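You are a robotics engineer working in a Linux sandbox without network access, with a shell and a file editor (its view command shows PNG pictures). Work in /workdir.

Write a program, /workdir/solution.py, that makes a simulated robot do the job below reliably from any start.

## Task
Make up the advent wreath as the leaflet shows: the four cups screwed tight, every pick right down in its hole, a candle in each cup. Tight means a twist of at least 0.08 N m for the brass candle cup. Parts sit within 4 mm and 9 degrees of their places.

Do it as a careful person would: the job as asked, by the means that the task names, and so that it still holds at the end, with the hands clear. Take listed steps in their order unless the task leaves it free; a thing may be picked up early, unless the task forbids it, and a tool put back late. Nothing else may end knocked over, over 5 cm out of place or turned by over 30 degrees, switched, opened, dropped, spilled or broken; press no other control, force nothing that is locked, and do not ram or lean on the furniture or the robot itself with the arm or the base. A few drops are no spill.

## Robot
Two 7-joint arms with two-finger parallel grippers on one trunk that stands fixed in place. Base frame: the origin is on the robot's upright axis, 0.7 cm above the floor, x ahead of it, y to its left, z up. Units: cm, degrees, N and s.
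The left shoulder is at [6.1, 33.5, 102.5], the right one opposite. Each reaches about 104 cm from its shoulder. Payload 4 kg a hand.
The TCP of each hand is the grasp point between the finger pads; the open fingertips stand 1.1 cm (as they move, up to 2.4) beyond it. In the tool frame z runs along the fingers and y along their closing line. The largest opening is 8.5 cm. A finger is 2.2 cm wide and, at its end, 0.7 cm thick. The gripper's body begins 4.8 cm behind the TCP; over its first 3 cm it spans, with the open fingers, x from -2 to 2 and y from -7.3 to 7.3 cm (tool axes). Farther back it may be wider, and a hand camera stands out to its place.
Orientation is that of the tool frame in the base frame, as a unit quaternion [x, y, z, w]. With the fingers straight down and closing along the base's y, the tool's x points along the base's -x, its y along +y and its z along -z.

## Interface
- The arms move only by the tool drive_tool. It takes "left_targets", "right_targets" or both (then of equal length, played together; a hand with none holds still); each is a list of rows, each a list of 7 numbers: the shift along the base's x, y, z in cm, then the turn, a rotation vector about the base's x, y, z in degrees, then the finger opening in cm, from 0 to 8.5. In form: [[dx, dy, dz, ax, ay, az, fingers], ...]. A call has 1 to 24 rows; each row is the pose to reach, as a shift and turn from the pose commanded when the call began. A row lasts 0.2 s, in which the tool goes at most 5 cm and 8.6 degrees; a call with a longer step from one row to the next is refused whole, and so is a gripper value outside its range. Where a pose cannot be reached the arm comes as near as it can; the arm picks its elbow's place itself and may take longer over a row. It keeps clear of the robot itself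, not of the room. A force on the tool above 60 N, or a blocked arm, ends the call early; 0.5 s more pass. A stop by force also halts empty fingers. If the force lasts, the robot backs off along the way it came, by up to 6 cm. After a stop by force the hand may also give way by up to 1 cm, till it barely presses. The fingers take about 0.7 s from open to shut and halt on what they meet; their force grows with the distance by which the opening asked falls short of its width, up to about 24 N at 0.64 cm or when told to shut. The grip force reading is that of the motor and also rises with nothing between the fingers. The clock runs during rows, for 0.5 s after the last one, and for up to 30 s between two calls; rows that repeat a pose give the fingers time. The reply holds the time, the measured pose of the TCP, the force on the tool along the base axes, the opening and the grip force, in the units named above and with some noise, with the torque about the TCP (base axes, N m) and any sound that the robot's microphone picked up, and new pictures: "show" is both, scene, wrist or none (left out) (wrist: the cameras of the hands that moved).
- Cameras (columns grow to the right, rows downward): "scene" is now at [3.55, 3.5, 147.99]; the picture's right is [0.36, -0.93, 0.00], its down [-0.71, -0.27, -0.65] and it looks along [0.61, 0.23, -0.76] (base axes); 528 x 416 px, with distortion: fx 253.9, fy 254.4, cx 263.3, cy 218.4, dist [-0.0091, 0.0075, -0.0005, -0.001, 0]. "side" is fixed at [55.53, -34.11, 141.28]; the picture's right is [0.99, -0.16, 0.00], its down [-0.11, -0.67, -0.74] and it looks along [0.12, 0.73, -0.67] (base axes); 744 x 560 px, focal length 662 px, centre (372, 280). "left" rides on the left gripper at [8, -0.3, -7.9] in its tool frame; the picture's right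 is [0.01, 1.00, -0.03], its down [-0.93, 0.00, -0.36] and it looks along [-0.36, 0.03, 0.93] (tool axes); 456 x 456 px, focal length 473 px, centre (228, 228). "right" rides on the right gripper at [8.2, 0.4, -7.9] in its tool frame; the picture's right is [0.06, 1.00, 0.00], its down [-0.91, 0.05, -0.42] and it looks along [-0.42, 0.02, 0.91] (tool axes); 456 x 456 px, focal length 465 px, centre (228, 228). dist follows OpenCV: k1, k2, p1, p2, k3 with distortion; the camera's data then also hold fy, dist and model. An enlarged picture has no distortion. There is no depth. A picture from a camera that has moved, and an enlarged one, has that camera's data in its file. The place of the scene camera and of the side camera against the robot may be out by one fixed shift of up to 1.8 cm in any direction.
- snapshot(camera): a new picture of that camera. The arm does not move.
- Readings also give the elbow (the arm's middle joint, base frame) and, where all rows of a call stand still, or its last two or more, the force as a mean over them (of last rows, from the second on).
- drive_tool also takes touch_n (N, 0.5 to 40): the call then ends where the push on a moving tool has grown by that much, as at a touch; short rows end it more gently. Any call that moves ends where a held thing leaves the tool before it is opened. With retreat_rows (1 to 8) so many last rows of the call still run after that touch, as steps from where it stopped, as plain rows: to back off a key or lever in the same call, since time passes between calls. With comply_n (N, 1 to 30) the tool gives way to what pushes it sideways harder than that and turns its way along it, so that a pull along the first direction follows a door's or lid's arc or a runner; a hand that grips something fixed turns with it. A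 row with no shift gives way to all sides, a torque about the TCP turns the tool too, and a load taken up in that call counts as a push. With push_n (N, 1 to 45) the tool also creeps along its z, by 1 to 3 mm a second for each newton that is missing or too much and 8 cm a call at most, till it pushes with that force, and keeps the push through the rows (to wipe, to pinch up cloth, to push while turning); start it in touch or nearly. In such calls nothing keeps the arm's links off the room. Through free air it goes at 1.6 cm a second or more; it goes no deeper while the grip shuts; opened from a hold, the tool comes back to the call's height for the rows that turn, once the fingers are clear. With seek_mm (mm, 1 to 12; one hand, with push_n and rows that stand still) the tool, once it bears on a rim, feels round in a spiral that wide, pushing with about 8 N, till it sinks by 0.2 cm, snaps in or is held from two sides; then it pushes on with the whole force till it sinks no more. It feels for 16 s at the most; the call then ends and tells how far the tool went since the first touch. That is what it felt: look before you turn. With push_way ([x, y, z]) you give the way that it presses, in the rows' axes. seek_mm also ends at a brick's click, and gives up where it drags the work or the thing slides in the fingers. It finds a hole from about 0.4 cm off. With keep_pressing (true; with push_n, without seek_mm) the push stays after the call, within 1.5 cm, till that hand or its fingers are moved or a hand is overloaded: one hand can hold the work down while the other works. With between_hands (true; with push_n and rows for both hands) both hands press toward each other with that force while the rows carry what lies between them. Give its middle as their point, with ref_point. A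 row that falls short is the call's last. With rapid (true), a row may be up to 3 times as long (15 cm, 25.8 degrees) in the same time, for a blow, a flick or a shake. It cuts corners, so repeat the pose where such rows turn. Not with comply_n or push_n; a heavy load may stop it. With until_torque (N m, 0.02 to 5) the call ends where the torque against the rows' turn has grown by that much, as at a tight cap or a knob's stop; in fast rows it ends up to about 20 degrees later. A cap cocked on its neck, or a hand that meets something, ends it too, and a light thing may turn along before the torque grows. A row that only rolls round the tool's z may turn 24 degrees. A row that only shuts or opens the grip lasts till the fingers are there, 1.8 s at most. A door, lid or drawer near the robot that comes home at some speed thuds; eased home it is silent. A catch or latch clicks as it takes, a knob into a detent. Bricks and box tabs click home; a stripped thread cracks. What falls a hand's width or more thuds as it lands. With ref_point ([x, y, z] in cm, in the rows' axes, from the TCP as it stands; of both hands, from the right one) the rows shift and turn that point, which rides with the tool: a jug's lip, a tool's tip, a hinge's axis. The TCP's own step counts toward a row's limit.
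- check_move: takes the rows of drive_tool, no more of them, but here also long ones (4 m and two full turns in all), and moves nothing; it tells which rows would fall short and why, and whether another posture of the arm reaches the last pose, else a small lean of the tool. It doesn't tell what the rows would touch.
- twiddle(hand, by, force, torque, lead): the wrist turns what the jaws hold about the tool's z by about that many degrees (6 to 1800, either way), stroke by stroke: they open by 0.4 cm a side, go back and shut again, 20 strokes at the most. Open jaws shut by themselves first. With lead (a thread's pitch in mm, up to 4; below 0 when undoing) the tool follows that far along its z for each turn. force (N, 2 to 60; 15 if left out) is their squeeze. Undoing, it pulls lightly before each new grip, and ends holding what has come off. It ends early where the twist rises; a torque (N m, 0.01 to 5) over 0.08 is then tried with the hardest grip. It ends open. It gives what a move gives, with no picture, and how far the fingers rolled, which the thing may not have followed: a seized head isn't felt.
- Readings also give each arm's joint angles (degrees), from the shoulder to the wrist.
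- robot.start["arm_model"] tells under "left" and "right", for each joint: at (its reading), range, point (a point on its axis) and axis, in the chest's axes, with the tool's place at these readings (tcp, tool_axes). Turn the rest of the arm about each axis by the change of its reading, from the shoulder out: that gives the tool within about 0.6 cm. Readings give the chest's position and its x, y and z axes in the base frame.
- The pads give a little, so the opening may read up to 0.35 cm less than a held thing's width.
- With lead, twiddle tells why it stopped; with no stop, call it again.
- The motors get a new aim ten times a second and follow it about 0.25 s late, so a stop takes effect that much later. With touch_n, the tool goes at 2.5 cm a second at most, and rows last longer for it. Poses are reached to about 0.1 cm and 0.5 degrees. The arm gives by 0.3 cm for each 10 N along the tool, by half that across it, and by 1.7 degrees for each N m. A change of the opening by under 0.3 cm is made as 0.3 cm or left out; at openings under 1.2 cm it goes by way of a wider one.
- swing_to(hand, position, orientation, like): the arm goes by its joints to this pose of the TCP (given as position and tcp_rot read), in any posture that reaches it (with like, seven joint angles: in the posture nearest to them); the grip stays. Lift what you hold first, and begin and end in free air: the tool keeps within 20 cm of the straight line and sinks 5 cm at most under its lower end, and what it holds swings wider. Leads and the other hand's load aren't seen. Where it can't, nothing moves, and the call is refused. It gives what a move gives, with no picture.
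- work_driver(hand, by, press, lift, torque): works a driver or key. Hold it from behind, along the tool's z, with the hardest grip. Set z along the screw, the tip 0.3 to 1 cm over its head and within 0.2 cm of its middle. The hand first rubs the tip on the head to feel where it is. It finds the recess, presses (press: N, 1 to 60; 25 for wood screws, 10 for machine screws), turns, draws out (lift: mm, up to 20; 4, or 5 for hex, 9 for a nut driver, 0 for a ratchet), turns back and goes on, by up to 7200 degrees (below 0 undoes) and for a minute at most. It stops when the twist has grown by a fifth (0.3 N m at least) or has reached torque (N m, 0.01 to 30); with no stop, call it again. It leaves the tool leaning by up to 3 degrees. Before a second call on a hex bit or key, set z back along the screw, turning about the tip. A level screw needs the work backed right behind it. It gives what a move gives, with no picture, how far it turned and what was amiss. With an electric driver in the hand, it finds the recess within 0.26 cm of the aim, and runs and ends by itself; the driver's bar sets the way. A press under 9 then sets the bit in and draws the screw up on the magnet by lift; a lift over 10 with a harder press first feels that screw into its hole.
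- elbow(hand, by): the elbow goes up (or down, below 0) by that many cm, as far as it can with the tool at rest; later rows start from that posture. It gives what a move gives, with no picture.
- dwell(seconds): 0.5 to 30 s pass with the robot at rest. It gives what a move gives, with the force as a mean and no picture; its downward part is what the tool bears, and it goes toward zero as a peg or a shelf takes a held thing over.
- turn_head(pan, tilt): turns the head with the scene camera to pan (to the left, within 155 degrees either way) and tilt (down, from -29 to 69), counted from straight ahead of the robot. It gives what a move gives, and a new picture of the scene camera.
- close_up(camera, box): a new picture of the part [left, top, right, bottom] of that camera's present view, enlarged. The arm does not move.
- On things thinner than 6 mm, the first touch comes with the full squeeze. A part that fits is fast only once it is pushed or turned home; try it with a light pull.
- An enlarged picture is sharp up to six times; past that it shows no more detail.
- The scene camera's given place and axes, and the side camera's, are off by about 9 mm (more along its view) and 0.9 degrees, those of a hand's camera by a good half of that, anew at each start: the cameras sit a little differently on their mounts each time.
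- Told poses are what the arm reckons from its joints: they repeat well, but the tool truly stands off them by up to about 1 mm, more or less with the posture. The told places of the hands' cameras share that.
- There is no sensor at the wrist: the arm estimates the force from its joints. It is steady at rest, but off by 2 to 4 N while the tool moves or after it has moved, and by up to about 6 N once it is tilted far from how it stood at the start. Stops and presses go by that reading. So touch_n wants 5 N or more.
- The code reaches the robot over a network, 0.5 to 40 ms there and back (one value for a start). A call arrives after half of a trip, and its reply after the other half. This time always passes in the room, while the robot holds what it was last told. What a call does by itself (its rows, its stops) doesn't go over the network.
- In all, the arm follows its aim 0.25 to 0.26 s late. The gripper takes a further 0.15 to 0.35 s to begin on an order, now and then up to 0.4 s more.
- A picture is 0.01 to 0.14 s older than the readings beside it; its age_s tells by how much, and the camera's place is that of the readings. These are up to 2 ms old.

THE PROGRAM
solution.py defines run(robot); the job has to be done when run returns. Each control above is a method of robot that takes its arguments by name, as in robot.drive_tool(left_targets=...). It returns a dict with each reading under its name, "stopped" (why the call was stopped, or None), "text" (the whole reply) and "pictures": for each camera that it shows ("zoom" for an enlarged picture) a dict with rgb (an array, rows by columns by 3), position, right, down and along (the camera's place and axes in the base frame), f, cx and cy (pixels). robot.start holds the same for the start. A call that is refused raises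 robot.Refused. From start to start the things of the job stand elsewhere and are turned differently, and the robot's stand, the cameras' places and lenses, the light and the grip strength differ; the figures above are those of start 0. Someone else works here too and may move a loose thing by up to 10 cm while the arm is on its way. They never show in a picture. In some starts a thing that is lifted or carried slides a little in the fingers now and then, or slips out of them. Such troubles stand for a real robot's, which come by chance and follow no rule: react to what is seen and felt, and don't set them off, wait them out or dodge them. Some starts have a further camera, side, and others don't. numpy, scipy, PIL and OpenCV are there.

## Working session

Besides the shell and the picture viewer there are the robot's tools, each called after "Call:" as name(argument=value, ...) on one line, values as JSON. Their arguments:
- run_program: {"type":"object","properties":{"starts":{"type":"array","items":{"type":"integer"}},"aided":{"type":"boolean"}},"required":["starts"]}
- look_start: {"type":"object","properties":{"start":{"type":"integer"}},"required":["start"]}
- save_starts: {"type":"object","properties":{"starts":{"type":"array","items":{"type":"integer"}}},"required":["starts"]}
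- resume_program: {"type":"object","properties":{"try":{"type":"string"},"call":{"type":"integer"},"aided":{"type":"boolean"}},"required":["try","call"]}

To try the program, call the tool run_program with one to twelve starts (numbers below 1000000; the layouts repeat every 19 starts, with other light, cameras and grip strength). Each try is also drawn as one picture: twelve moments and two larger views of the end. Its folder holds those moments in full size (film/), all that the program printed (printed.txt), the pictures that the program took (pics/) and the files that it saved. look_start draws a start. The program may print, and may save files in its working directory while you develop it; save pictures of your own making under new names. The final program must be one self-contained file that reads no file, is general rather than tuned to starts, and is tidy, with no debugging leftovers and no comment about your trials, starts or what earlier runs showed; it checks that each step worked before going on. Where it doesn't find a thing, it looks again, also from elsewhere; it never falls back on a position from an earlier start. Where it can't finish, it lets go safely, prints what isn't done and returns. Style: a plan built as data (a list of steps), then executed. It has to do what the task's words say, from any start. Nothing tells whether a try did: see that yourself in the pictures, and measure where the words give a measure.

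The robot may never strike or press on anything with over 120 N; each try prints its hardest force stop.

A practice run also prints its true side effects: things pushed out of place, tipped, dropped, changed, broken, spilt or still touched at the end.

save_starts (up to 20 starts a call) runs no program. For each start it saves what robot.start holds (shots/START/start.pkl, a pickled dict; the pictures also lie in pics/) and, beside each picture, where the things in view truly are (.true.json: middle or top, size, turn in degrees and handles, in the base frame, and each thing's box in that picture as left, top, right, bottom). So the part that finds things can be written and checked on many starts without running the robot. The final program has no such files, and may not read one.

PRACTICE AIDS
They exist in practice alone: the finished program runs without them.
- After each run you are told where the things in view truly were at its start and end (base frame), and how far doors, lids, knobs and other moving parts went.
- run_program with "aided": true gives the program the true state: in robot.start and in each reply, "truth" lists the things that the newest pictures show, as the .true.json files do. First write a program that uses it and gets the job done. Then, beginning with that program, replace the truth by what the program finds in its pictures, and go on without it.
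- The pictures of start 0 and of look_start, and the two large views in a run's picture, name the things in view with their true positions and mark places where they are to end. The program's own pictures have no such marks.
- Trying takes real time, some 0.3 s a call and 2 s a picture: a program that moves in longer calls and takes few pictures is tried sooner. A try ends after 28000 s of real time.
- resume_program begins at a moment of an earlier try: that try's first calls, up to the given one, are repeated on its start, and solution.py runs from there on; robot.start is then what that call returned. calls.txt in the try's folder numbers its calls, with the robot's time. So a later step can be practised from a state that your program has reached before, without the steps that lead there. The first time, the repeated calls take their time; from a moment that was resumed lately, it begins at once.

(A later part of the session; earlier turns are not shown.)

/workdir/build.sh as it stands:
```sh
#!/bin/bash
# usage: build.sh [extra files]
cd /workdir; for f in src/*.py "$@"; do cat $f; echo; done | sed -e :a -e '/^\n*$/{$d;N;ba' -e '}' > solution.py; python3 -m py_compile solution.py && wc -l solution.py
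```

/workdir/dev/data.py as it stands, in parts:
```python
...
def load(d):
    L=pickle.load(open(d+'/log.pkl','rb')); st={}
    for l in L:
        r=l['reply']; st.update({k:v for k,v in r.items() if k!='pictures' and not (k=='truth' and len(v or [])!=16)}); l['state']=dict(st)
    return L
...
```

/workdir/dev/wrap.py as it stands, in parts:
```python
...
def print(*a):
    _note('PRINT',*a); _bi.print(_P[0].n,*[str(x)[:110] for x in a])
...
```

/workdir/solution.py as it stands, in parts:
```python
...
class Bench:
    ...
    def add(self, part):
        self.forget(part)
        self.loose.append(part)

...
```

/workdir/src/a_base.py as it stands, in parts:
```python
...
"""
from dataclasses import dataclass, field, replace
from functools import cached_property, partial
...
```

```bash
cd /workdir && cat src/e_job.py
```

```text
# ---------------------------------------------------------------- the job
TRIES = 7               # for each step of the plan
MOST_TOUCHES = 50       # in feeling for a seat
MOST_TURNING = 1900     # degrees, after which a cup must be tight
# Where to look for parts: (distance from the slice's middle, angle from the leaflet's side).
LOOKOUTS = [(24, 70), (24, 122), (18, 180), (22, -125), (22, -70)]
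FURTHER_LOOKOUTS = [(0, 0), (14, -45), (34, -90), (32, -140), (28, 180), (16, -155), (16, 150),
                    (36, 140), (38, 105), (38, 70), (16, 95), (14, 45)]


class Job:
    def __init__(self, robot):
        readings = dict(robot.start)
        self.arms = [Arm(robot, name, readings) for name in ("left", "right")]
        self.arm = self.arms[0]     # the one at work; the other waits at home
        self.has_side_camera = "side" in robot.start["pictures"]
        self.bench = None
        self.source = None          # where the held part was taken
        self.snags = []             # where parts were when they were gone for

    def carry_out(self, action, *arguments):
        """Does one step of the plan, trying anew after a setback; tells whether it is done."""
        for attempt in range(TRIES):
            try:
                if attempt:
                    self.recover()
                getattr(self, action)(*arguments)
                return True
            except Setback as setback:
                print(f"{action}: {setback}")
        return False

    def recover(self):
        """Empties the hand, then looks anew at where it was and at the slice."""
        if self.bench:
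            spot = np.r_[self.arm.pose.place[:2], self.bench.slice.centre[2]]
            self.empty_hand()
            self.go_home()
            if all(arm.wood_colour is not None for arm in self.arms):
                self.bench.note(self.look_at_slice())
                self.look_round([spot], lambda: True)

    def finish(self):
        if self.bench:
            for action in (self.empty_hand, self.put_down_here, self.go_home):
                try:
                    action()
                except Setback as setback:
                    print(f"{action.__name__}: {setback}")

    # ---- getting about
    def travel(self, goal, ignore=None):
        """Goes up, across and down to the pose, no higher than it takes to clear everything."""
        arm, options = self.arm, []
        for extra in np.arange(0, 21, 1.5):
            height = max(arm.pose.place[2], goal.place[2]) + extra
            start, end = [arm.raised(pose, height - pose.place[2]) for pose in (arm.pose, goal)]
            way = np.array([pose.apply(arm.bulk()) for pose in arm.line(start, end, 1.5)])
            room = self.bench.clearance(way, ignore).min()
            options.append((min(room, 1.4) - 0.02 * extra, start, end))
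            if room > 1.4:
                break
        arm.move(*max(options, key=lambda option: option[0])[1:], goal)

    def is_wound_up(self):
        """Whether the arm's joints have strayed far from the plain elbow-up posture."""
        return abs(self.arm.reading("joint angles") - self.arm.posture(self.arm.pose)).max() > 45

    def go_home(self):
        if norm(self.arm.pose.place - self.arm.home.place) > 1:
            try:
                self.travel(self.arm.home)
            except Setback:
                if self.bench.clearance(self.arm.pose.apply(self.arm.bulk())) < 6:
                    raise
                self.arm.swing_home()
        if self.is_wound_up():
            self.arm.swing_home()

    def use(self, arm):
        if arm is not self.arm or self.is_wound_up():
            self.go_home()
        self.arm = arm

    # ---- looking
    def look_at(self, target, distance, other=None):
        """A picture of the target from above, by the working hand if it can get there."""
        for further, arm in product((0, 5, 10), sorted(self.arms, key=lambda a: a is not self.arm)):
            pose = plan_view(self.bench, arm, target, distance + further, other)
            if pose:
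                if arm is not self.arm:
                    self.use(arm)
                arm.opening = MAX_OPENING
                self.travel(pose)
                return arm.look()
        raise Setback("neither hand can look there")

    def look_at_slice(self):
        for distance, aside in [(31, 0), (42, 0), *product([42], circle(9, 3))]:
            view = self.look_at(self.bench.slice.centre + aside, distance)
            if self.bench.relocate(view, self.bench.slice.centre):
                return view
        raise Setback("the slice is out of sight")

    def look_round(self, spots, wanted):
        """Looks for parts at one spot after another, for as long as that is wanted."""
        for spot in spots:
            if not wanted():
                break
            nearest = min(self.arms, key=lambda a: norm(spot - a.shoulder) - 6 * (a is self.arm))
            if plan_view(self.bench, nearest, spot, 38):
                self.use(nearest)
                self.bench.note(self.look_at(spot, 38))

    def hunt(self, kinds, lookouts):
        spots = [self.bench.slice.at(*lookout) for lookout in lookouts]
        self.look_round(spots, lambda: any(map(self.bench.lacks, kinds)))

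    def inspect(self, part):
        """The part as two close pictures show it."""
        wood = self.bench.slice
        first = self.look_at(part.middle, 20)
        views = [first, self.look_at(part.middle, 20, first)]
        self.bench.note(first)
        self.bench.forget(part)
        levels = wood.table_height + wood.scale * np.array([0, 0.5, 1, 1.5]) * SLICE_THICKNESS
        for pixel in sorted(blobs(first, part), key=lambda pixel: norm(pixel - first.centre))[:2]:
            found = recognise(views, part, pixel, levels)
            if found and all(norm(found.middle - other.middle) > 2 for other in self.bench.seated):
                self.bench.add(found)
                if norm(found.middle - part.middle) < 5:
                    return found
        raise Setback(f"the {part.kind} is no longer where it was")

    # ---- the steps that find things
    def wide_views(self):
        """Pictures of the whole table from one camera and direction after another."""
        yield "scene", self.arm.call("snapshot", camera="scene")
        if self.has_side_camera:
            yield "side", self.arm.call("snapshot", camera="side")
        for pan in (0, 30, -30):
            yield "scene", self.arm.call("turn_head", pan=pan, tilt=48)
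        for arm, inward in product(self.arms, (20, 50)):
            arm.move(Pose(arm.home.place + [6, 0, 14], tool_axes(-arm.side * inward, 60)))
            try:
                yield arm.name, arm.call("snapshot", camera=arm.name)
            finally:
                arm.move(arm.home)

    def find_slice(self):
        for arm in self.arms:
            arm.swing_home()
        with closing(self.wide_views()) as replies:
            for camera, reply in replies:
                view = View.of(reply["pictures"][camera])
                for near in view.on_level(warm_patches(view), WORK_HEIGHT):
                    if view.pixels_per_cm(near) < 1:
                        continue
                    zoom = self.arm.call("close_up", camera=camera, box=view.box_round(near, 15))
                    wood = spot_slice(View.of(zoom["pictures"]["zoom"]), near)
                    if wood:
                        self.bench = Bench(wood)
                        return
        raise Setback("no camera shows the slice")

    def gauge_slice(self, hand):
        """Measures the slice, the leaflet and the hand's own camera by looks from all sides."""
        self.use(next(arm for arm in self.arms if arm.name == hand))
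        arm, bench, sightings = self.arm, self.bench, []
        for aside, tilt, roll, distance in ((0, 24, 0, 42), (0, 24, 70, 30), (0, 24, -70, 30),
                                            (0, 50, 0, 26), (40, 30, 0, 23), (-40, 30, 0, 23)):
            azimuth = arm.bearing(bench.slice.centre) + aside
            target = bench.slice.centre + 3 * bool(roll) * heading(azimuth + roll)
            pose = arm.viewpoint(target, distance, tool_axes(azimuth, tilt, roll))
            self.travel(arm.leaned_into_reach(pose, target))
            picture = arm.picture()
            holes = sight_holes(picture, bench.slice)
            if holes:
                sightings.append((picture, *holes))
            elif not sightings:
                self.go_home()
                self.find_slice()
                raise Setback("the slice was not under the hand")
            bench.slice, correction, misfit = adjust(sightings, bench.slice)
            views = [replace(view, pose=view.pose @ correction) for view, _, _ in sightings]
            colour = wood_colour(views, bench.slice)
            views = [replace(view, wood=colour) for view in views]
            bench.leaflet = find_leaflet(views, bench.slice) or bench.leaflet
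        if len(sightings) < 5 or misfit > 1.5:
            raise Setback("the pictures of the slice do not agree")
        arm.correction, arm.wood_colour = correction, colour

    def survey(self):
        """Finds the loose parts, their racks and the leaflet's ends."""
        bench, wood = self.bench, self.bench.slice
        back = azimuth_of(bench.leaflet.axes[:, 0] if bench.leaflet else wood.centre)
        bench.slice = replace(wood, yaw=back + wrap(wood.yaw - back, 90.0))
        views = [self.look_at(wood.centre, 38)]
        for distance, angle in LOOKOUTS[::-1]:
            spot = wood.centre + distance * heading(back + angle)
            self.use(min(self.arms, key=lambda a: norm(spot - a.shoulder) - 6 * (a is self.arm)))
            views.append(self.look_at(spot, 38))
        bench.leaflet = find_leaflet(views, wood) or bench.leaflet
        for view in views:
            bench.note(view)
        self.hunt(SHAPES, FURTHER_LOOKOUTS)
        bench.spare_spots = [np.r_[part.foot[:2], wood.table_height]
                             for part in bench.loose if part.kind == "cup"]

    # ---- handling one part
    def grip(self, part, pose, opening):
        arm = self.arm
        arm.opening = opening
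        self.travel(pose.shifted(4.5 * UP), part)
        views = [arm.look()]
        now = fitted(part, views, SLIDE)
        if norm(now.middle - part.middle) > 0.7 or not is_there(views, now):
            raise Setback(f"the {part.kind} has been moved")
        if arm.feel(pose, 0.5) and norm(arm.pose.place - pose.place) > 0.5:
            raise Setback(f"the fingers met something on their way to the {part.kind}")
        arm.fingers(0)
        if not 0.75 < arm.width / part.width < 1.2:
            raise Setback(f"the fingers did not close on the {part.kind}")

    def take(self, part, pose):
        arm = self.arm
        self.grip(part, pose, part.width + 1.6)
        arm.load = part.moved(arm.pose.inverse())
        arm.load.foot[1] -= arm.load.middle[1]
        self.bench.forget(part)
        self.source = arm.pose
        arm.move(arm.pose.shifted(3.5 * UP), step=0.7)

    def put_down(self, pose):
        """Lowers the held part at that pose of the tool till it bears, and lets it go."""
        self.travel(pose.shifted(3 * UP))
        self.arm.feel(pose.shifted(-0.5 * UP), 0.2)
        self.bench.add(self.arm.held)
        self.arm.let_go()

    def put_down_here(self):
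        arm = self.arm
        if arm.load:
            drop = arm.held.skin()[:, 2].min() - self.bench.slice.table_height
            arm.feel(arm.pose.shifted(-drop * UP), 0.3)
            arm.let_go()

    def empty_hand(self):
        if self.arm.load:
            self.arm.move(self.arm.raised(self.arm.pose, 3), step=1)
            self.put_down(self.source)
        elif self.arm.opening < MAX_OPENING:
            self.arm.let_go()

    def over(self, goal, axes):
        """The tool's pose with these axes that has the held part at its goal."""
        return Pose(goal.foot - axes @ self.arm.load.foot, axes)

    def sight_seat(self, seat, pose):
        """Measures the seat anew from close by, with the hand that holds its part."""
        bench = self.bench
        place = bench.slice.at(seat.radius, seat.angle)
        mark = min(bench.marks(), key=lambda mark: norm(mark - place) + 0.1 * norm(mark - bench.slice.centre))
        self.travel(plan_sighting(bench, self.arm, pose, mark + max(0, 2 * seat.height) * UP))
        if not bench.relocate(self.arm.look(), place):
            raise Setback("the slice has been moved")

    def insert(self, seat, axes):
        """Feels for the seat with the held part, touch by touch, and pushes the part home."""
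        arm, goal = self.arm, self.bench.slice.seated(seat)
        home, depth = self.over(goal, axes), goal.scale * seat.depth
        entered = depth - (0.22 if seat.kind == "cup" else 0.8)
        search = Search(np.cross(UP, axes[:, 1]), norm(goal.middle - goal.foot))
        self.travel(home.shifted((depth + 2.0) * UP))
        for touch in range(MOST_TOUCHES):
            aim = home.shifted(search.likeliest())
            hover = max(depth, (arm.held.foot - goal.foot)[2]) + 0.35 if touch else depth + 0.7
            arm.move(arm.pose.shifted((aim.place - arm.pose.place)[2] * UP + hover * UP),
                     aim.shifted(hover * UP))
            arm.feel(aim.shifted(-0.4 * UP), 0.15)
            if (arm.held.foot - goal.foot)[2] < entered:
                break
            search.missed(arm.held.foot - goal.foot)
        else:
            raise Setback(f"{seat} does not go in")
        if (arm.held.foot - goal.foot)[2] > 0.5 and seat.kind != "cup":
            arm.press_down(10)

    def next_part(self, seat):
        """The part to take next: one that is in the way on the slice, else the handiest."""
        def rank(part):
            snags = sum(norm(part.middle - snag) < 2 for snag in self.snags)
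            astray = self.bench.slice.is_under(part.middle)
            return snags // 2, not astray, not part.upright, norm(part.foot[:2])

        self.hunt([seat.kind], LOOKOUTS + FURTHER_LOOKOUTS)
        parts = [part for part in self.bench.loose if part.kind == seat.kind]
        if not parts:
            raise Setback(f"no {seat.kind} is to be found")
        part = min(parts, key=rank)
        self.snags.append(part.middle)
        return part

    # ---- the steps that build the wreath
    def place(self, seat):
        bench = self.bench
        for _ in range(3):
            part, goal = self.next_part(seat), bench.slice.seated(seat)
            rough = plan_transfer(bench, self.arms, part, goal)
            self.use(rough.arm if rough else self.arm)
            part = self.inspect(part)
            if bench.holds(seat, part):
                bench.forget(part)
                break
            transfer = (plan_transfer(bench, [self.arm], part, goal)
                        or plan_transfer(bench, self.arms, part, goal)
                        or plan_regrip(bench, self.arms, part, goal))
            if not transfer:
                raise Setback(f"there is no way to grip the {seat.kind}")
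            if transfer.arm is not self.arm:
                self.use(transfer.arm)
            self.take(part, transfer.take)
            if transfer.goal is goal:
                self.sight_seat(seat, transfer.give)
                self.insert(seat, transfer.give.axes)
                self.release_into(seat)
                break
            self.put_down(self.over(transfer.goal, transfer.give.axes))
        else:
            raise Setback(f"the {seat.kind} does not stay as it is put down")
        bench.filled.append(seat)

    def release_into(self, seat):
        part = self.bench.slice.seated(seat)
        self.bench.add(part)
        self.arm.let_go()
        if not self.bench.shows_filled(self.look_at_slice(), seat):
            raise Setback(f"{seat} does not look right")
        self.bench.forget(part)

    def tighten(self, seat):
        """Turns the cup clockwise, stroke by stroke, till it has stood fast four times running."""
        if seat not in self.bench.filled:
            self.place(seat)
        cup = self.bench.slice.seated(replace(seat, height=THREAD_LENGTH))
        arm, start, sweep = plan_strokes(self.bench, self.arms, cup)
        self.use(arm)
        self.grip(cup, start, cup.width + 2.0)
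        pace = 120 / max(15, norm(arm.lean_and_twist(start)[0]))
        turned = at = stops = 0

        def arc(begin, end, step, lift=0.0):
            sunk = min(THREAD_PITCH * turned / 360, THREAD_LENGTH)
            angles = np.linspace(begin, end, int(np.ceil(abs(end - begin) / step)) + 1)
            return [start.turned(-angle * UP, cup.foot).shifted((lift - sunk) * UP)
                    for angle in angles]

        while stops < 4 and turned < MOST_TURNING and arm.width > 0.75 * cup.width:
            if at > sweep - 14:
                arm.fingers(cup.width + 2.0)
                arm.follow(arc(at, 0, pace, 0.4) + 2 * arc(0, 0, pace))
                arm.fingers(0)
                at = 0
            stroke = arc(at, at + 12, 2) if stops else arc(at, sweep, pace)
            stopped = arm.follow(stroke + stroke[-1:], until_torque=0.15 if stops else 0.2)
            stops = stops + 1 if "torque" in stopped else 0
            now = arm.lean_and_twist(start)[1] - arm.lean_and_twist(arm.aim)[1]
            turned, at = turned + max(now - at, 1), now
        arm.fingers(cup.width + 1.0)
        arm.let_go()
        if not self.bench.shows_filled(self.look_at_slice(), seat):
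            self.bench.filled.remove(seat)
            raise Setback(f"{seat} has come off its stud")
        if stops < 4:
            raise Setback(f"{seat} does not get tight")

    def check_wreath(self):
        view = self.look_at_slice()
        for seat in PICKS + CANDLES:
            if seat in self.bench.filled and not self.bench.shows_filled(view, seat):
                self.bench.filled.remove(seat)
                self.bench.add(self.bench.slice.seated(seat))
        for seat in PICKS + CANDLES:
            if seat not in self.bench.filled:
                self.place(seat)


def run(robot):
    job, steps = Job(robot), list(PLAN)
    while steps and job.carry_out(*steps[0]):
        steps.pop(0)
    job.finish()
    for step in steps:
        print("Not done:", *step)
    if not steps:
        print("The wreath is made up.")
```

```bash
cd /workdir && sed -i 's/^from dataclasses import dataclass, field, replace/from contextlib import closing\nfrom dataclasses import dataclass, field, replace/' src/a_base.py && cat > dev/lint.py <<'E'
import ast,sys,builtins,re
src=open(sys.argv[1] if len(sys.argv)>1 else 'solution.py').read().split('# ======== dev')[0]
t=ast.parse(src)
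defined=set(dir(builtins)); used=set(); attrs=set(); funcs=[]
for n in ast.walk(t):
    if isinstance(n,ast.Name): (used if isinstance(n.ctx,ast.Load) else defined).add(n.id)
    elif isinstance(n,(ast.FunctionDef,ast.ClassDef)): defined.add(n.name); funcs.append(n.name)
    elif isinstance(n,ast.arg): defined.add(n.arg)
    elif isinstance(n,ast.alias): defined.add((n.asname or n.name).split('.')[0])
    elif isinstance(n,ast.ExceptHandler) and n.name: defined.add(n.name)
    elif isinstance(n,ast.Attribute): attrs.add(n.attr)
    elif isinstance(n,ast.Constant) and isinstance(n.value,str): attrs.add(n.value)
print('undefined',used-defined)
print('unused',sorted(x for x in defined-used-attrs-set(dir(builtins)) if not x.startswith('_')))
print('long',[i+1 for i,l in enumerate(src.split('\n')) if len(l)>100])
E
./build.sh dev/wrap.py && python3 dev/lint.py; cat dev/core.py; cat dev/data.py; cat last.sh mont.py; ls runs; python3 - <<'E'
import pickle
s=pickle.load(open('/workdir/shots/0/start.pkl','rb'))
print(s.keys()); print({k:list(v.keys()) for k,v in s['pictures'].items()}); print(s['arm_model']['left'].keys())
E
```

```text
1630 solution.py
undefined set()
unused ['run']
long [686, 1068, 1431]
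import glob
from data import *
for f in sorted(glob.glob('/workdir/src/*.py')): exec(compile(open(f).read(),f,'exec'))
LEN=dict(cup=3.2,ball=5.5,cone=6.1,boxwood=5.4,candle=11.)
NAMES={'brass candle cup':'cup','silver ball pick':'ball','frosted cone pick':'cone','boxwood pick':'boxwood','tall red candle':'candle'}
def true_slice(st):
    t=st['truth'][0]; s=t['size'][0]/22
    return Slice(np.array(t['centre'][:2]+[t['centre'][2]+2.1*s]),t['yaw'],s)
CAL=pickle.load(open('/workdir/dev/cal.pkl','rb'))
def true_parts(st,s=None):
    s=s or true_slice(st).scale; out=[]
    for i,t in enumerate(st['truth']):
        if i==0: continue
        k=NAMES[t['name']]; p=Part(k,s,np.array(t['centre'])-UP*LEN[k]*s/2); p.i=i; p.tilt=t['tilt']; out.append(p)
    return out
WB=pickle.load(open('/workdir/dev/wb.pkl','rb'))
def tool_pose(st,h): return Pose(np.array(st[h+'_position']),Rotation.from_quat(st[h+'_tcp_rot']).as_matrix())
def hand_view(d,l):
    h=list(l['reply']['pictures'])[0]; v=View.of(pic(l)); st=l['state']
    return replace(v,pose=v.pose@Pose(*CAL[d,h][1]),wood=WB[d,h],hand=tuple(tool_pose(st,h).apply(finger_points(min(8.5,st[h+'_width']))))),h
def hull_mask(v,pts):
    m=np.zeros(v.rgb.shape[:2],np.uint8); cv2.fillConvexPoly(m,cv2.convexHull(np.int32(np.clip(v.project(pts.reshape(-1,3)),-2000,2000))),1); return m
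DROPS=sorted(glob.glob('/workdir/runs/012*')); ALL=RUNS+DROPS
def scale_of(d): return np.mean([CAL[d,h][0][2] for h in ('left','right')])
def crop(v,f,rad=3.2,size=228,img=None,draw=True):
    c=v.project(f.at(f.profile[-1,0]/f.scale*.6)); r=int(rad*v.pixels_per_cm(f.middle)); k=size/(2*r)
    if img is not None and img.ndim==2: img=np.uint8(255*np.dstack([np.clip(img,0,1)]*3))
    im=cv2.resize(cv2.getRectSubPix(v.rgb if img is None else img,(2*r,2*r),tuple(c)),(size,size),interpolation=cv2.INTER_CUBIC)
    for m,pts,_ in (outline(v,f) if draw else []):
        for x in (v.project(pts)-c)*k+size/2-.5: cv2.circle(im,tuple(np.int32(x.round())),1,(0,255,255),-1)
    return im
import pickle,glob,cv2,numpy as np,sys,functools
np.set_printoptions(precision=2,suppress=True,linewidth=200)
@functools.lru_cache(4)
def load(d):
    L=pickle.load(open(d+'/log.pkl','rb')); st={}
    for l in L:
        r=l['reply']; st.update({k:v for k,v in r.items() if k!='pictures' and not (k=='truth' and len(v or [])!=16)}); l['state']=dict(st)
    return L
def pic(l,cam=None):
    ps=l['reply']['pictures']; p=dict(ps[cam] if cam else list(ps.values())[0]); p['rgb']=cv2.imdecode(np.frombuffer(p['rgb'],np.uint8),1); return p
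def pics(d,phase=None): return [(n,l) for n,l in enumerate(load(d)) if l['reply'].get('pictures') and (phase is None or l['mark'].get('phase')==phase)]
RUNS=sorted(glob.glob('/workdir/runs/01[01]_*'),key=lambda d:int(d.split('start')[1]))
def montage(ims,cols,out,labels=None,maxw=1900):
    h=max(i.shape[0] for i in ims); w=max(i.shape[1] for i in ims); rows=-(-len(ims)//cols); m=np.zeros((rows*h,cols*w,3),np.uint8)
    for k,i in enumerate(ims):
        if i.ndim==2: i=np.dstack([i]*3)
        m[k//cols*h:k//cols*h+i.shape[0],k%cols*w:k%cols*w+i.shape[1]]=i
    f=min(1,maxw/m.shape[1]); m=cv2.resize(m,None,fx=f,fy=f,interpolation=cv2.INTER_AREA)
    for k,t in enumerate(labels or []): cv2.putText(m,str(t),(int(k%cols*w*f)+2,int(k//cols*h*f)+12),0,.42,(255,255,0),1,cv2.LINE_AA)
    cv2.imwrite(out,m[...,::-1])
#!/bin/bash
echo /workdir/runs/$(ls /workdir/runs | sort -n | tail -${1:-1} | head -1)
import sys
from PIL import Image, ImageDraw
out=sys.argv[1]; cols=int(sys.argv[2]); fs=sys.argv[3:]
ims=[Image.open(f).convert('RGB') for f in fs]
w=max(i.width for i in ims);h=max(i.height for i in ims)
rows=(len(ims)+cols-1)//cols
m=Image.new('RGB',(w*cols,h*rows))
for k,i in enumerate(ims):
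    ImageDraw.Draw(i).text((3,3),'/'.join(fs[k].split('/')[-3::2]),fill=(255,255,0))
    m.paste(i,(w*(k%cols),h*(k//cols)))
if m.width>2000: m=m.resize((2000,m.height*2000//m.width),Image.LANCZOS)
m.save(out)
002_start0
004_start0
005_start0
006_start0
007_start0
008_start0
009_start12
010_start1
010_start2
010_start3
011_start10
011_start11
011_start13
011_start14
011_start15
011_start17
011_start4
011_start5
011_start6
011_start7
011_start8
011_start9
012_start19
012_start22
012_start24
012_start29
012_start31
dict_keys(['stopped', 'text', 'time_s', 'left_position', 'left_tcp_rot', 'left_ft_force', 'left_wrist_torque', 'left_width', 'left_grip_force', 'left_joint angles', 'left_elbow', 'right_position', 'right_tcp_rot', 'right_ft_force', 'right_wrist_torque', 'right_width', 'right_grip_force', 'right_joint angles', 'right_elbow', 'chest position', 'chest axes', 'head pan, tilt', 'pictures', 'arm_model'])
{'scene': ['position', 'right', 'down', 'along', 'f', 'cx', 'cy', 'fy', 'dist', 'model', 'age_s', 'rgb'], 'right': ['position', 'right', 'down', 'along', 'f', 'cx', 'cy', 'age_s', 'rgb'], 'left': ['position', 'right', 'down', 'along', 'f', 'cx', 'cy', 'age_s', 'rgb'], 'side': ['position', 'right', 'down', 'along', 'f', 'cx', 'cy', 'age_s', 'rgb']}
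dict_keys(['at', 'range', 'point', 'axis', 'slides', 'tcp', 'tool_axes'])
```

Call:
run_program(starts=[0,1,3], aided=true)

```text
start 0: the program ran to its end; ended at 1777 s after 835 calls; force stops 0; side effects: none; picture: runs/013_start0/film.png
truly, at the start (base frame, cm): large birch slice middle [66.1, 21.5, 75.9], turned -65.0 degrees; tall red candle middle [46.3, 43.0, 78.9], turned -130.0 degrees; tall red candle middle [52.4, 45.2, 78.9], turned 21.0 degrees; tall red candle middle [58.5, 47.5, 78.9], turned -51.0 degrees; tall red candle middle [64.6, 49.8, 78.9], turned -179.0 degrees; silver ball pick middle [54.2, 34.5, 76.4], turned -155.0 degrees; boxwood pick middle [56.9, 1.9, 76.4], turned -156.0 degrees; frosted cone pick middle [60.0, 37.4, 76.6], turned -109.0 degrees; boxwood pick middle [64.0, 2.9, 76.4], turned 159.0 degrees; silver ball pick middle [65.9, 40.2, 76.4], turned 174.0 degrees; boxwood pick middle [71.2, 3.9, 76.4], turned 157.0 degrees; frosted cone pick middle [71.7, 43.1, 76.6], turned -80.0 degrees; boxwood pick middle [78.4, 4.9, 76.4], turned 170.0 degrees; brass candle cup middle [45.8, 33.1, 74.7], turned -163.0 degrees; brass candle cup middle [49.6, 26.5, 74.7], turned 176.0 degrees; brass candle cup middle [52.5, 17.3, 74.7], turned -94.0 degrees
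truly, at the end (base frame, cm): large birch slice middle [66.1, 22.2, 75.9], turned -74.0 degrees; tall red candle middle [72.3, 18.9, 84.1], turned -150.0 degrees; tall red candle middle [69.5, 28.4, 84.1], turned 11.0 degrees; tall red candle middle [62.7, 16.1, 84.1], turned -81.0 degrees; tall red candle middle [59.9, 25.6, 84.1], turned 150.0 degrees; silver ball pick middle [66.9, 19.5, 78.6], turned -135.0 degrees; boxwood pick middle [73.5, 24.4, 78.6], turned -137.0 degrees; frosted cone pick middle [68.8, 23.0, 78.9], turned -163.0 degrees; boxwood pick middle [58.6, 20.0, 78.6], turned -152.0 degrees; silver ball pick middle [65.3, 25.0, 78.6], turned -177.0 degrees; boxwood pick middle [63.9, 29.7, 78.6], turned 127.0 degrees; frosted cone pick middle [63.3, 21.4, 78.9], turned -141.0 degrees; boxwood pick middle [68.3, 14.8, 78.6], turned 150.0 degrees; brass candle cup middle [59.9, 25.6, 79.4], turned -40.0 degrees; brass candle cup middle [62.7, 16.0, 79.4], turned -62.0 degrees; brass candle cup middle [69.5, 28.4, 79.4], turned 61.0 degrees
144 tighten: the cup at -45 degrees does not get tight
422 tighten: the cup at 135 degrees does not get tight
669 place: the slice has been moved
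690 place: the slice has been moved
835 The wreath is made up.
real 1288 cpu 74

start 1: the program ran to its end; ended at 1885 s after 875 calls; force stops 0; side effects: none; picture: runs/013_start1/film.png
truly, at the start (base frame, cm): large birch slice middle [69.7, 11.6, 76.3], turned -85.0 degrees; tall red candle middle [54.2, 38.9, 79.5], turned -104.0 degrees; tall red candle middle [61.2, 38.3, 79.5], turned 57.0 degrees; tall red candle middle [68.2, 37.6, 79.5], turned 166.0 degrees; tall red candle middle [75.2, 37.0, 79.5], turned -149.0 degrees; silver ball pick middle [59.9, 29.4, 76.7], turned -64.0 degrees; boxwood pick middle [56.3, -13.8, 76.7], turned -93.0 degrees; frosted cone pick middle [66.7, 27.7, 77.0], turned 49.0 degrees; boxwood pick middle [64.1, -13.1, 76.7], turned -132.0 degrees; silver ball pick middle [73.5, 25.9, 76.7], turned -75.0 degrees; boxwood pick middle [71.9, -12.4, 76.7], turned 36.0 degrees; frosted cone pick middle [80.3, 24.1, 77.0], turned -95.0 degrees; boxwood pick middle [79.7, -11.7, 76.7], turned -174.0 degrees; brass candle cup middle [53.7, 24.1, 75.0], turned -82.0 degrees; brass candle cup middle [53.4, 15.2, 75.0], turned -81.0 degrees; brass candle cup middle [56.5, 5.1, 75.0], turned -100.0 degrees
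truly, at the end (base frame, cm): large birch slice middle [74.4, 17.4, 76.3], turned -158.0 degrees; tall red candle middle [54.2, 38.9, 79.5], turned -104.0 degrees; tall red candle middle [61.2, 38.3, 79.5], turned 57.0 degrees; tall red candle middle [68.2, 37.6, 79.5], turned 166.0 degrees; tall red candle middle [75.2, 37.0, 79.5], turned -149.0 degrees; silver ball pick middle [71.5, 16.2, 79.2], turned -24.0 degrees; boxwood pick middle [77.5, 9.5, 79.2], turned -73.0 degrees; frosted cone pick middle [75.6, 14.4, 79.5], turned 74.0 degrees; boxwood pick middle [82.3, 20.5, 79.2], turned -111.0 degrees; silver ball pick middle [77.3, 18.4, 79.2], turned 40.0 degrees; boxwood pick middle [72.4, -12.6, 76.7], turned 37.0 degrees; frosted cone pick middle [73.3, 20.2, 79.5], turned -122.0 degrees; boxwood pick middle [80.2, -12.0, 76.7], turned -174.0 degrees; brass candle cup middle [77.4, 24.4, 80.0], turned 108.0 degrees; brass candle cup middle [81.4, 14.4, 80.1], turned 175.0 degrees; brass candle cup middle [67.4, 20.4, 80.0], turned 102.0 degrees
163 tighten: the cup at -45 degrees does not get tight
204 tighten: the cup at -45 degrees does not get tight
414 place: the cup has been moved
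584 place: the slice has been moved
731 place: the slice has been moved
754 place: the slice has been moved
777 place: the slice has been moved
800 place: the slice has been moved
823 place: the slice has been moved
846 place: the slice has been moved
869 place: the slice has been moved
875 Not done: place the boxwood at -90 degrees
875 Not done: place the boxwood at 180 degrees
875 Not done: place the candle at -45 degrees
875 Not done: place the candle at 45 degrees
875 Not done: place the candle at -135 degrees
875 Not done: place the candle at 135 degrees
875 Not done: check_wreath
real 1316 cpu 81

start 3: the program ran to its end; ended at 1765 s after 853 calls; force stops 0; side effects: none; picture: runs/013_start3/film.png
truly, at the start (base frame, cm): large birch slice middle [66.4, 12.5, 76.4], turned -97.0 degrees; tall red candle middle [52.6, 37.4, 79.8], turned -5.0 degrees; tall red candle middle [59.6, 40.1, 79.8], turned 131.0 degrees; tall red candle middle [66.5, 42.8, 79.8], turned 44.0 degrees; tall red candle middle [73.5, 45.5, 79.8], turned 168.0 degrees; silver ball pick middle [54.1, 26.2, 76.8], turned 105.0 degrees; boxwood pick middle [56.6, -10.3, 76.8], turned -41.0 degrees; frosted cone pick middle [60.8, 29.4, 77.1], turned -45.0 degrees; boxwood pick middle [64.9, -10.8, 76.8], turned 92.0 degrees; silver ball pick middle [67.5, 32.6, 76.8], turned -113.0 degrees; boxwood pick middle [73.2, -11.4, 76.8], turned 143.0 degrees; frosted cone pick middle [74.2, 35.8, 77.1], turned -33.0 degrees; boxwood pick middle [81.5, -11.9, 76.8], turned 60.0 degrees; brass candle cup middle [46.8, 26.4, 75.0], turned 178.0 degrees; brass candle cup middle [49.8, 15.7, 75.0], turned -56.0 degrees; brass candle cup middle [53.1, 3.6, 75.0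], turned -85.0 degrees
truly, at the end (base frame, cm): large birch slice middle [66.4, 12.5, 76.4], turned -99.0 degrees; tall red candle middle [71.2, 6.0, 85.7], turned -24.0 degrees; tall red candle middle [73.0, 17.3, 85.7], turned 111.0 degrees; tall red candle middle [59.9, 7.7, 85.7], turned 4.0 degrees; tall red candle middle [61.7, 19.0, 85.7], turned 148.0 degrees; silver ball pick middle [65.9, 9.2, 79.4], turned 105.0 degrees; boxwood pick middle [75.3, 11.0, 79.4], turned -11.0 degrees; frosted cone pick middle [69.7, 12.0, 79.7], turned -65.0 degrees; boxwood pick middle [67.9, 21.3, 79.4], turned 163.0 degrees; silver ball pick middle [67.0, 15.7, 79.4], turned -124.0 degrees; boxwood pick middle [65.0, 3.7, 79.4], turned 173.0 degrees; frosted cone pick middle [63.1, 13.0, 79.7], turned -86.0 degrees; boxwood pick middle [57.6, 13.9, 79.4], turned 46.0 degrees; brass candle cup middle [59.9, 7.7, 80.3], turned -22.0 degrees; brass candle cup middle [71.2, 5.9, 80.3], turned 122.0 degrees; brass candle cup middle [73.0, 17.2, 80.3], turned 97.0 degrees
186 tighten: the cup at -45 degrees does not get tight
331 tighten: the cup at -45 degrees does not get tight
720 place: the slice has been moved
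808 place: the candle at -135 degrees does not look right
818 place: the candle is no longer where it was
853 The wreath is made up.
real 1282 cpu 71
```

```bash
cd /workdir && cut -c1-230 runs/013_start0/notes.txt
```

```text
   1    8.8 swing_home (left) -> None  calls 1 cpu 0.0
   2   16.3 swing_home (right) -> None  calls 1 cpu 0.0
   4   16.3 find_slice () -> None slice [69.99 24.08 73.92] -64.3 1.000 calls 4 cpu 0.1
  16   38.9 gauge_slice ( left) -> None slice [66.17 21.51 77.86] -64.2 0.932 calls 12 cpu 0.9
  29   67.1 gauge_slice ( right) -> None slice [66.07 21.5  77.9 ] -63.9 0.930 calls 13 cpu 1.1
  42   84.3 survey () -> None [82.39 22.36 73.25]l180@0c10(boxwood[78.4   4.93 73.55] boxwood[71.25  4.07 73.55] boxwood[64.06  3.   73.55] cup[53.2  11.16 73.55] cup[52.63 17.31 73.55] boxwood[57.03  1.8  73.55] cup[46.02 33.2  7
  46   96.5 inspect ( cup[53.2  11.16 73.55]) -> cup[53.07 11.16 73.27]  calls 4 cpu 1.3
  51  106.2 take ( cup[53.07 11.16 73.27] [52.94 11.23 76.99]l5@-30c-30) -> None left w 0.99 calls 5 cpu 0.1
  53  108.2 relocate (  [72.75 19.21 77.9 ]) -> True slice [66.12 21.42 77.9 ] 25.8 0.930 calls 0 cpu 0.0
  60  120.1 insert ( the cup at -45 degrees ) -> None off [-0.07  0.03  0.26] f [ 2.8 -1.2  1.9] calls 7 cpu 0.0
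  64  124.9 relocate (  [66.12 21.42 77.9 ]) -> True slice [66.17 21.5  77.9 ] 25.9 0.930 calls 0 cpu 0.0
  64  124.9 place ( the cup at -45 degrees) -> None  calls 22 cpu 1.8
  64  124.9 plan_strokes ( (left right) cup[72.84 19.19 78.23]) -> (left [72.84 19.19 81.86]l0@118c118 260.00)  calls 0 cpu 0.2
 144  335.4 relocate (  [66.17 21.5  77.9 ]) -> True slice [66.24 21.95 77.9 ] 20.8 0.930 calls 0 cpu 0.2
 144  335.4 tighten ( the cup at -45 degrees) FAILED
 144  335.4 PRINT tighten: the cup at -45 degrees does not get tight
 147  341.1 relocate (  [66.24 21.95 77.9 ]) -> True slice [66.26 21.94 77.9 ] 20.8 0.930 calls 0 cpu 0.2
 149  343.4 recover () -> None  calls 5 cpu 1.5
 149  343.4 plan_strokes ( (left right) cup[72.71 19.04 78.23]) -> (left [72.71 19.04 81.86]l0@118c118 260.00)  calls 0 cpu 0.2
 163  368.0 relocate (  [66.26 21.94 77.9 ]) -> True slice [66.26 21.92 77.9 ] 21.0 0.930 calls 0 cpu 0.2
 163  368.0 tighten ( the cup at -45 degrees) -> None  calls 14 cpu 0.5
 167  373.1 inspect ( cup[52.74 17.3  73.55]) -> cup[52.47 17.27 73.26]  calls 4 cpu 1.3
 172  383.1 take ( cup[52.47 17.27 73.26] [52.47 17.27 76.89]l0@-20c-20) -> None left w 0.99 calls 5 cpu 0.1
 174  385.0 relocate (  [69.14 28.37 77.9 ]) -> True slice [66.3  21.86 77.9 ] 20.9 0.930 calls 0 cpu 0.3
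 177  391.0 insert ( the cup at 45 degrees ) -> None off [-0.08 -0.    0.24] f [ 1.  -0.6 -0.1] calls 3 cpu 0.0
 181  395.8 relocate (  [66.3  21.86 77.9 ]) -> True slice [66.3  21.93 77.9 ] 20.8 0.930 calls 0 cpu 0.1
 181  395.8 place ( the cup at 45 degrees) -> None  calls 18 cpu 2.0
 181  395.8 plan_strokes ( (left right) cup[69.19 28.37 78.23]) -> (left [69.19 28.37 81.86]l0@125c125 260.00)  calls 0 cpu 0.2
 241  564.9 relocate (  [66.3  21.93 77.9 ]) -> True slice [66.26 22.   77.9 ] 20.1 0.930 calls 0 cpu 0.2
 241  564.9 tighten ( the cup at 45 degrees) -> None  calls 60 cpu 0.7
 245  570.1 inspect ( cup[49.83 26.47 73.55]) -> cup[49.64 26.56 73.12]  calls 4 cpu 1.3
 250  580.0 take ( cup[49.64 26.56 73.12] [49.64 26.56 76.75]l0@-10c-10) -> None left w 1.00 calls 5 cpu 0.1
 252  581.8 relocate (  [63.29 15.6  77.9 ]) -> True slice [66.23 21.98 77.9 ] 20.0 0.930 calls 0 cpu 0.3
 255  587.5 insert ( the cup at -135 degrees ) -> None off [-0.04 -0.01  0.13] f [-0.9 -0.6  0.3] calls 3 cpu 0.0
 259  592.3 relocate (  [66.23 21.98 77.9 ]) -> True slice [66.26 21.99 77.9 ] 20.1 0.930 calls 0 cpu 0.2
 259  592.3 place ( the cup at -135 degrees) -> None  calls 18 cpu 2.0
 259  592.3 plan_strokes ( (left right) cup[63.29 15.58 78.23]) -> (left [63.29 15.58 81.86]l0@113c113 260.00)  calls 0 cpu 0.2
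 337  793.6 relocate (  [66.26 21.99 77.9 ]) -> True slice [66.27 21.98 77.9 ] 19.7 0.930 calls 0 cpu 0.2
 337  793.6 tighten ( the cup at -135 degrees) -> None  calls 78 cpu 0.8
 341  799.1 inspect ( cup[45.93 33.09 73.55]) -> cup[45.83 33.17 73.17]  calls 4 cpu 1.4
 346  809.2 take ( cup[45.83 33.17 73.17] [45.83 33.17 76.8 ]l0@0c0) -> None left w 1.04 calls 5 cpu 0.1
 348  811.1 relocate (  [59.88 24.99 77.9 ]) -> True slice [66.28 21.93 77.9 ] 19.7 0.930 calls 0 cpu 0.3
 353  820.0 insert ( the cup at 135 degrees ) -> None off [-0.13  0.06  0.15] f [ 2.1 -1.6  1.9] calls 5 cpu 0.0
 357  824.6 relocate (  [66.28 21.93 77.9 ]) -> True slice [66.25 21.98 77.9 ] 19.8 0.930 calls 0 cpu 0.2
 357  824.6 place ( the cup at 135 degrees) -> None  calls 20 cpu 2.2
 357  824.6 plan_strokes ( (left right) cup[59.86 24.99 78.23]) -> (left [59.86 24.99 81.86]l0@121c121 260.00)  calls 0 cpu 0.2
 422 1019.3 relocate (  [66.25 21.98 77.9 ]) -> True slice [66.21 22.12 77.9 ] 18.4 0.930 calls 0 cpu 0.2
 422 1019.3 tighten ( the cup at 135 degrees) FAILED
 422 1019.3 PRINT tighten: the cup at 135 degrees does not get tight
 425 1025.0 relocate (  [66.21 22.12 77.9 ]) -> True slice [66.2 22.1 77.9] 18.4 0.930 calls 0 cpu 0.2
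 427 1027.1 recover () -> None  calls 5 cpu 1.1
 427 1027.1 plan_strokes ( (left right) cup[59.88 25.26 78.23]) -> (left [59.88 25.26 81.86]l0@121c121 260.00)  calls 0 cpu 0.2
 496 1183.8 relocate (  [66.2 22.1 77.9]) -> True slice [66.15 22.2  77.9 ] 16.8 0.930 calls 0 cpu 0.2
 496 1183.8 tighten ( the cup at 135 degrees) -> None  calls 69 cpu 0.7
 500 1189.2 inspect ( cone[59.97 37.51 73.55]) -> cone[60.11 37.33 73.83]  calls 4 cpu 1.2
 505 1199.3 take ( cone[60.11 37.33 73.83] [60.11 37.33 78.71]l0@0c0) -> None left w 1.01 calls 5 cpu 0.1
 507 1201.8 relocate (  [68.91 23.03 77.9 ]) -> True slice [66.1  22.17 77.9 ] 16.7 0.930 calls 0 cpu 0.3
 568 1298.2 insert ( the cone at 0 degrees ) -> None off [ 0.09 -0.09 -0.03] f [ 0.4 -0.4  4.3] calls 61 cpu 0.2
 572 1303.7 relocate (  [66.1  22.17 77.9 ]) -> True slice [66.18 22.22 77.9 ] 16.8 0.930 calls 0 cpu 0.2
 572 1303.7 place ( the cone at 0 degrees) -> None  calls 76 cpu 2.5
 576 1309.3 inspect ( cone[71.84 43.12 73.55]) -> cone[71.69 43.04 73.72]  calls 4 cpu 1.1
 581 1319.8 take ( cone[71.69 43.04 73.72] [71.69 43.04 78.6 ]l0@10c10) -> None left w 1.08 calls 5 cpu 0.1
 583 1322.8 relocate (  [63.42 21.39 77.9 ]) -> True slice [66.12 22.2  77.9 ] 16.8 0.930 calls 0 cpu 0.3
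 586 1330.2 insert ( the cone at 180 degrees ) -> None off [ 0.04 -0.06 -0.12] f [-0.3 -2.   3.2] calls 3 cpu 0.0
 590 1335.8 relocate (  [66.12 22.2  77.9 ]) -> True slice [66.17 22.24 77.9 ] 16.8 0.930 calls 0 cpu 0.2
 590 1335.8 place ( the cone at 180 degrees) -> None  calls 18 cpu 2.2
 594 1342.6 inspect ( ball[54.24 34.42 73.55]) -> ball[54.17 34.51 73.74]  calls 4 cpu 0.9
 599 1353.2 take ( ball[54.17 34.51 73.74] [53.83 34.51 78.65]l15@0c0) -> None left w 0.99 calls 5 cpu 0.1
 601 1355.4 relocate (  [67.   19.48 77.9 ]) -> True slice [66.18 22.22 77.9 ] 16.8 0.930 calls 0 cpu 0.2
 604 1362.8 insert ( the ball at -90 degrees ) -> None off [-0.04 -0.02 -0.09] f [-2.1 -0.6  4.9] calls 3 cpu 0.0
 608 1368.2 relocate (  [66.18 22.22 77.9 ]) -> True slice [66.2  22.23 77.9 ] 16.8 0.930 calls 0 cpu 0.2
 608 1368.2 place ( the ball at -90 degrees) -> None  calls 18 cpu 4.2
 612 1374.7 inspect ( ball[65.71 40.11 73.55]) -> ball[65.87 40.28 73.75]  calls 4 cpu 1.2
 617 1386.2 take ( ball[65.87 40.28 73.75] [66.1  40.32 78.69]l10@-170c10) -> None left w 0.99 calls 5 cpu 0.1
 619 1388.0 relocate (  [65.36 24.99 77.9 ]) -> True slice [66.19 22.15 77.9 ] 16.4 0.930 calls 0 cpu 0.2
 626 1402.0 insert ( the ball at 90 degrees ) -> None off [-0.06  0.16 -0.07] f [ 2.2 -1.6  1.7] calls 7 cpu 0.0
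 630 1407.5 relocate (  [66.19 22.15 77.9 ]) -> True slice [66.19 22.24 77.9 ] 16.8 0.930 calls 0 cpu 0.2
 630 1407.5 place ( the ball at 90 degrees) -> None  calls 22 cpu 4.5
 634 1414.2 inspect ( boxwood[57.03  1.8  73.55]) -> boxwood[56.89  1.84 73.88]  calls 4 cpu 1.3
 639 1424.9 take ( boxwood[56.89  1.84 73.88] [56.8   1.9  78.64]l5@-30c-30) -> None left w 1.02 calls 5 cpu 0.1
 641 1427.9 relocate (  [73.66 24.5  77.9 ]) -> True slice [66.19 22.08 77.9 ] 16.8 0.930 calls 0 cpu 0.1
 654 1451.2 insert ( the boxwood at 0 degrees ) -> None off [-0.12  0.05  0.07] f [ 1.6 -1.5  0.7] calls 13 cpu 0.0
 658 1456.0 relocate (  [66.19 22.08 77.9 ]) -> True slice [66.18 22.23 77.9 ] 16.8 0.930 calls 0 cpu 0.2
 658 1456.0 place ( the boxwood at 0 degrees) -> None  calls 28 cpu 4.1
 662 1462.7 inspect ( boxwood[64.14  2.92 73.55]) -> boxwood[64.06  2.82 73.96]  calls 4 cpu 1.1
 667 1473.8 take ( boxwood[64.06  2.82 73.96] [64.06  2.82 78.72]l0@-30c-30) -> None left w 1.00 calls 5 cpu 0.1
 669 1476.6 relocate (  [63.92 29.71 77.9 ]) -> False slice [66.18 22.23 77.9 ] 16.8 0.930 calls 0 cpu 0.7
 669 1476.6 place ( the boxwood at 90 degrees) FAILED
 669 1476.6 PRINT place: the slice has been moved
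 674 1488.0 put_down ( [64.08  2.8  78.71]l0@-132c-30) -> None  calls 4 cpu 0.0
 677 1495.5 relocate (  [66.18 22.23 77.9 ]) -> True slice [66.17 22.22 77.9 ] 16.8 0.930 calls 0 cpu 0.3
 679 1498.1 recover () -> None  calls 10 cpu 1.0
 683 1505.6 inspect ( boxwood[64.1   2.77 73.98]) -> boxwood[64.02  2.8  73.98]  calls 4 cpu 1.1
 688 1516.8 take ( boxwood[64.02  2.8  73.98] [64.02  2.8  78.74]l0@-30c-30) -> None left w 1.00 calls 5 cpu 0.1
 690 1519.5 relocate (  [63.91 29.69 77.9 ]) -> False slice [66.17 22.22 77.9 ] 16.8 0.930 calls 0 cpu 0.7
 690 1519.5 place ( the boxwood at 90 degrees) FAILED
 690 1519.5 PRINT place: the slice has been moved
 695 1531.2 put_down ( [64.04  2.79 78.79]l0@165c-30) -> None  calls 4 cpu 0.0
 698 1538.7 relocate (  [66.17 22.22 77.9 ]) -> True slice [66.17 22.24 77.9 ] 16.8 0.930 calls 0 cpu 0.3
 700 1541.1 recover () -> None  calls 10 cpu 0.9
 704 1548.7 inspect ( boxwood[71.36  3.87 73.55]) -> boxwood[71.27  3.79 74.  ]  calls 4 cpu 1.4
 709 1559.6 take ( boxwood[71.27  3.79 74.  ] [71.17  3.83 78.75]l5@-20c-20) -> None left w 0.98 calls 5 cpu 0.1
 711 1562.4 relocate (  [63.92 29.72 77.9 ]) -> True slice [66.18 22.18 77.9 ] 16.9 0.930 calls 0 cpu 0.6
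 714 1570.1 insert ( the boxwood at 90 degrees ) -> None off [0.02 0.02 0.19] f [ 0.  -1.9  0.6] calls 3 cpu 0.0
 718 1575.5 relocate (  [66.18 22.18 77.9 ]) -> True slice [66.17 22.22 77.9 ] 16.8 0.930 calls 0 cpu 0.3
 718 1575.5 place ( the boxwood at 90 degrees) -> None  calls 18 cpu 4.8
 722 1581.8 inspect ( boxwood[78.52  4.88 73.55]) -> boxwood[78.45  4.84 74.03]  calls 4 cpu 1.3
 727 1592.6 take ( boxwood[78.45  4.84 74.03] [78.06  4.99 78.72]l20@-20c-20) -> None left w 1.01 calls 5 cpu 0.1
 729 1595.3 relocate (  [68.43 14.75 77.9 ]) -> True slice [66.23 22.24 77.9 ] 16.2 0.930 calls 0 cpu 0.3
 732 1603.0 insert ( the boxwood at -90 degrees ) -> None off [ 0.01 -0.05  0.22] f [ 0.5 -1.3 -0.2] calls 3 cpu 0.0
 736 1608.0 relocate (  [66.23 22.24 77.9 ]) -> True slice [66.18 22.24 77.9 ] 16.8 0.930 calls 0 cpu 0.3
 736 1608.0 place ( the boxwood at -90 degrees) -> None  calls 18 cpu 4.1
 740 1615.0 inspect ( boxwood[63.8   2.83 73.55]) -> boxwood[63.91  2.86 74.  ]  calls 4 cpu 1.2
 745 1626.1 take ( boxwood[63.91  2.86 74.  ] [63.81  2.92 78.75]l5@-30c-30) -> None left w 1.01 calls 5 cpu 0.1
 747 1628.6 relocate (  [58.7  19.98 77.9 ]) -> True slice [66.2  22.25 77.9 ] 16.8 0.930 calls 0 cpu 0.7
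 756 1645.1 insert ( the boxwood at 180 degrees ) -> None off [-0.13 -0.07  0.15] f [ 1.5 -1.5  1.5] calls 9 cpu 0.0
 760 1650.3 relocate (  [66.2  22.25 77.9 ]) -> True slice [66.17 22.22 77.9 ] 17.0 0.930 calls 0 cpu 0.3
 760 1650.3 place ( the boxwood at 180 degrees) -> None  calls 24 cpu 4.9
 764 1656.2 inspect ( candle[46.31 42.97 73.55]) -> candle[46.37 42.9  73.78]  calls 4 cpu 1.2
 769 1666.3 take ( candle[46.37 42.9  73.78] [46.28 42.88 81.55]l5@10c10) -> None left w 0.98 calls 5 cpu 0.1
 771 1669.4 relocate (  [72.4 18.9 77.9]) -> True slice [66.11 22.2  77.9 ] 16.9 0.930 calls 0 cpu 0.3
 774 1676.7 insert ( the candle at -45 degrees ) -> None off [ 0.01 -0.06 -0.03] f [-1.  -1.   4.4] calls 3 cpu 0.0
 778 1681.5 relocate (  [66.11 22.2  77.9 ]) -> True slice [66.16 22.22 77.9 ] 17.0 0.930 calls 0 cpu 0.3
 778 1681.5 place ( the candle at -45 degrees) -> None  calls 18 cpu 2.5
 782 1687.0 inspect ( candle[52.66 45.3  73.55]) -> candle[52.47 45.18 73.86]  calls 4 cpu 0.8
 787 1696.7 take ( candle[52.47 45.18 73.86] [52.47 45.18 81.63]l0@10c10) -> None left w 1.00 calls 5 cpu 0.1
 789 1699.0 relocate (  [69.48 28.46 77.9 ]) -> True slice [66.27 22.11 77.9 ] 17.0 0.930 calls 0 cpu 0.3
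 792 1706.5 insert ( the candle at 45 degrees ) -> None off [-0.01 -0.    0.06] f [ 2.1 -1.9  1.9] calls 3 cpu 0.0
 796 1711.1 relocate (  [66.27 22.11 77.9 ]) -> True slice [66.19 22.22 77.9 ] 16.9 0.930 calls 0 cpu 0.3
 796 1711.1 place ( the candle at 45 degrees) -> None  calls 18 cpu 1.8
 800 1716.7 inspect ( candle[58.75 47.58 73.55]) -> candle[58.51 47.45 73.78]  calls 4 cpu 1.0
 805 1726.1 take ( candle[58.51 47.45 73.78] [58.51 47.45 81.56]l0@10c10) -> None left w 1.00 calls 5 cpu 0.1
 807 1729.2 relocate (  [62.87 15.99 77.9 ]) -> True slice [66.02 22.27 77.9 ] 17.5 0.930 calls 0 cpu 0.4
 810 1736.8 insert ( the candle at -135 degrees ) -> None off [-0.01  0.08 -0.02] f [-0.9 -0.8  3.9] calls 3 cpu 0.0
 814 1741.8 relocate (  [66.02 22.27 77.9 ]) -> True slice [66.21 22.24 77.9 ] 16.9 0.930 calls 0 cpu 0.3
 814 1741.8 place ( the candle at -135 degrees) -> None  calls 18 cpu 2.0
 818 1747.3 inspect ( candle[64.8  49.87 73.55]) -> candle[64.61 49.7  73.8 ]  calls 4 cpu 1.0
 823 1757.2 take ( candle[64.61 49.7  73.8 ] [64.61 49.7  81.58]l0@20c20) -> None left w 1.02 calls 5 cpu 0.1
 825 1759.5 relocate (  [59.97 25.57 77.9 ]) -> True slice [66.2  22.24 77.9 ] 16.7 0.930 calls 0 cpu 0.7
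 828 1767.4 insert ( the candle at 135 degrees ) -> None off [-0.01 -0.02 -0.01] f [ 0.6 -1.5  6.2] calls 3 cpu 0.0
 832 1772.0 relocate (  [66.2  22.24 77.9 ]) -> True slice [66.16 22.21 77.9 ] 17.0 0.930 calls 0 cpu 0.3
 832 1772.0 place ( the candle at 135 degrees) -> None  calls 18 cpu 2.3
 834 1773.7 relocate (  [66.16 22.21 77.9 ]) -> True slice [66.17 22.24 77.9 ] 17.0 0.930 calls 0 cpu 0.3
 835 1776.8 PRINT The wreath is made up.
```

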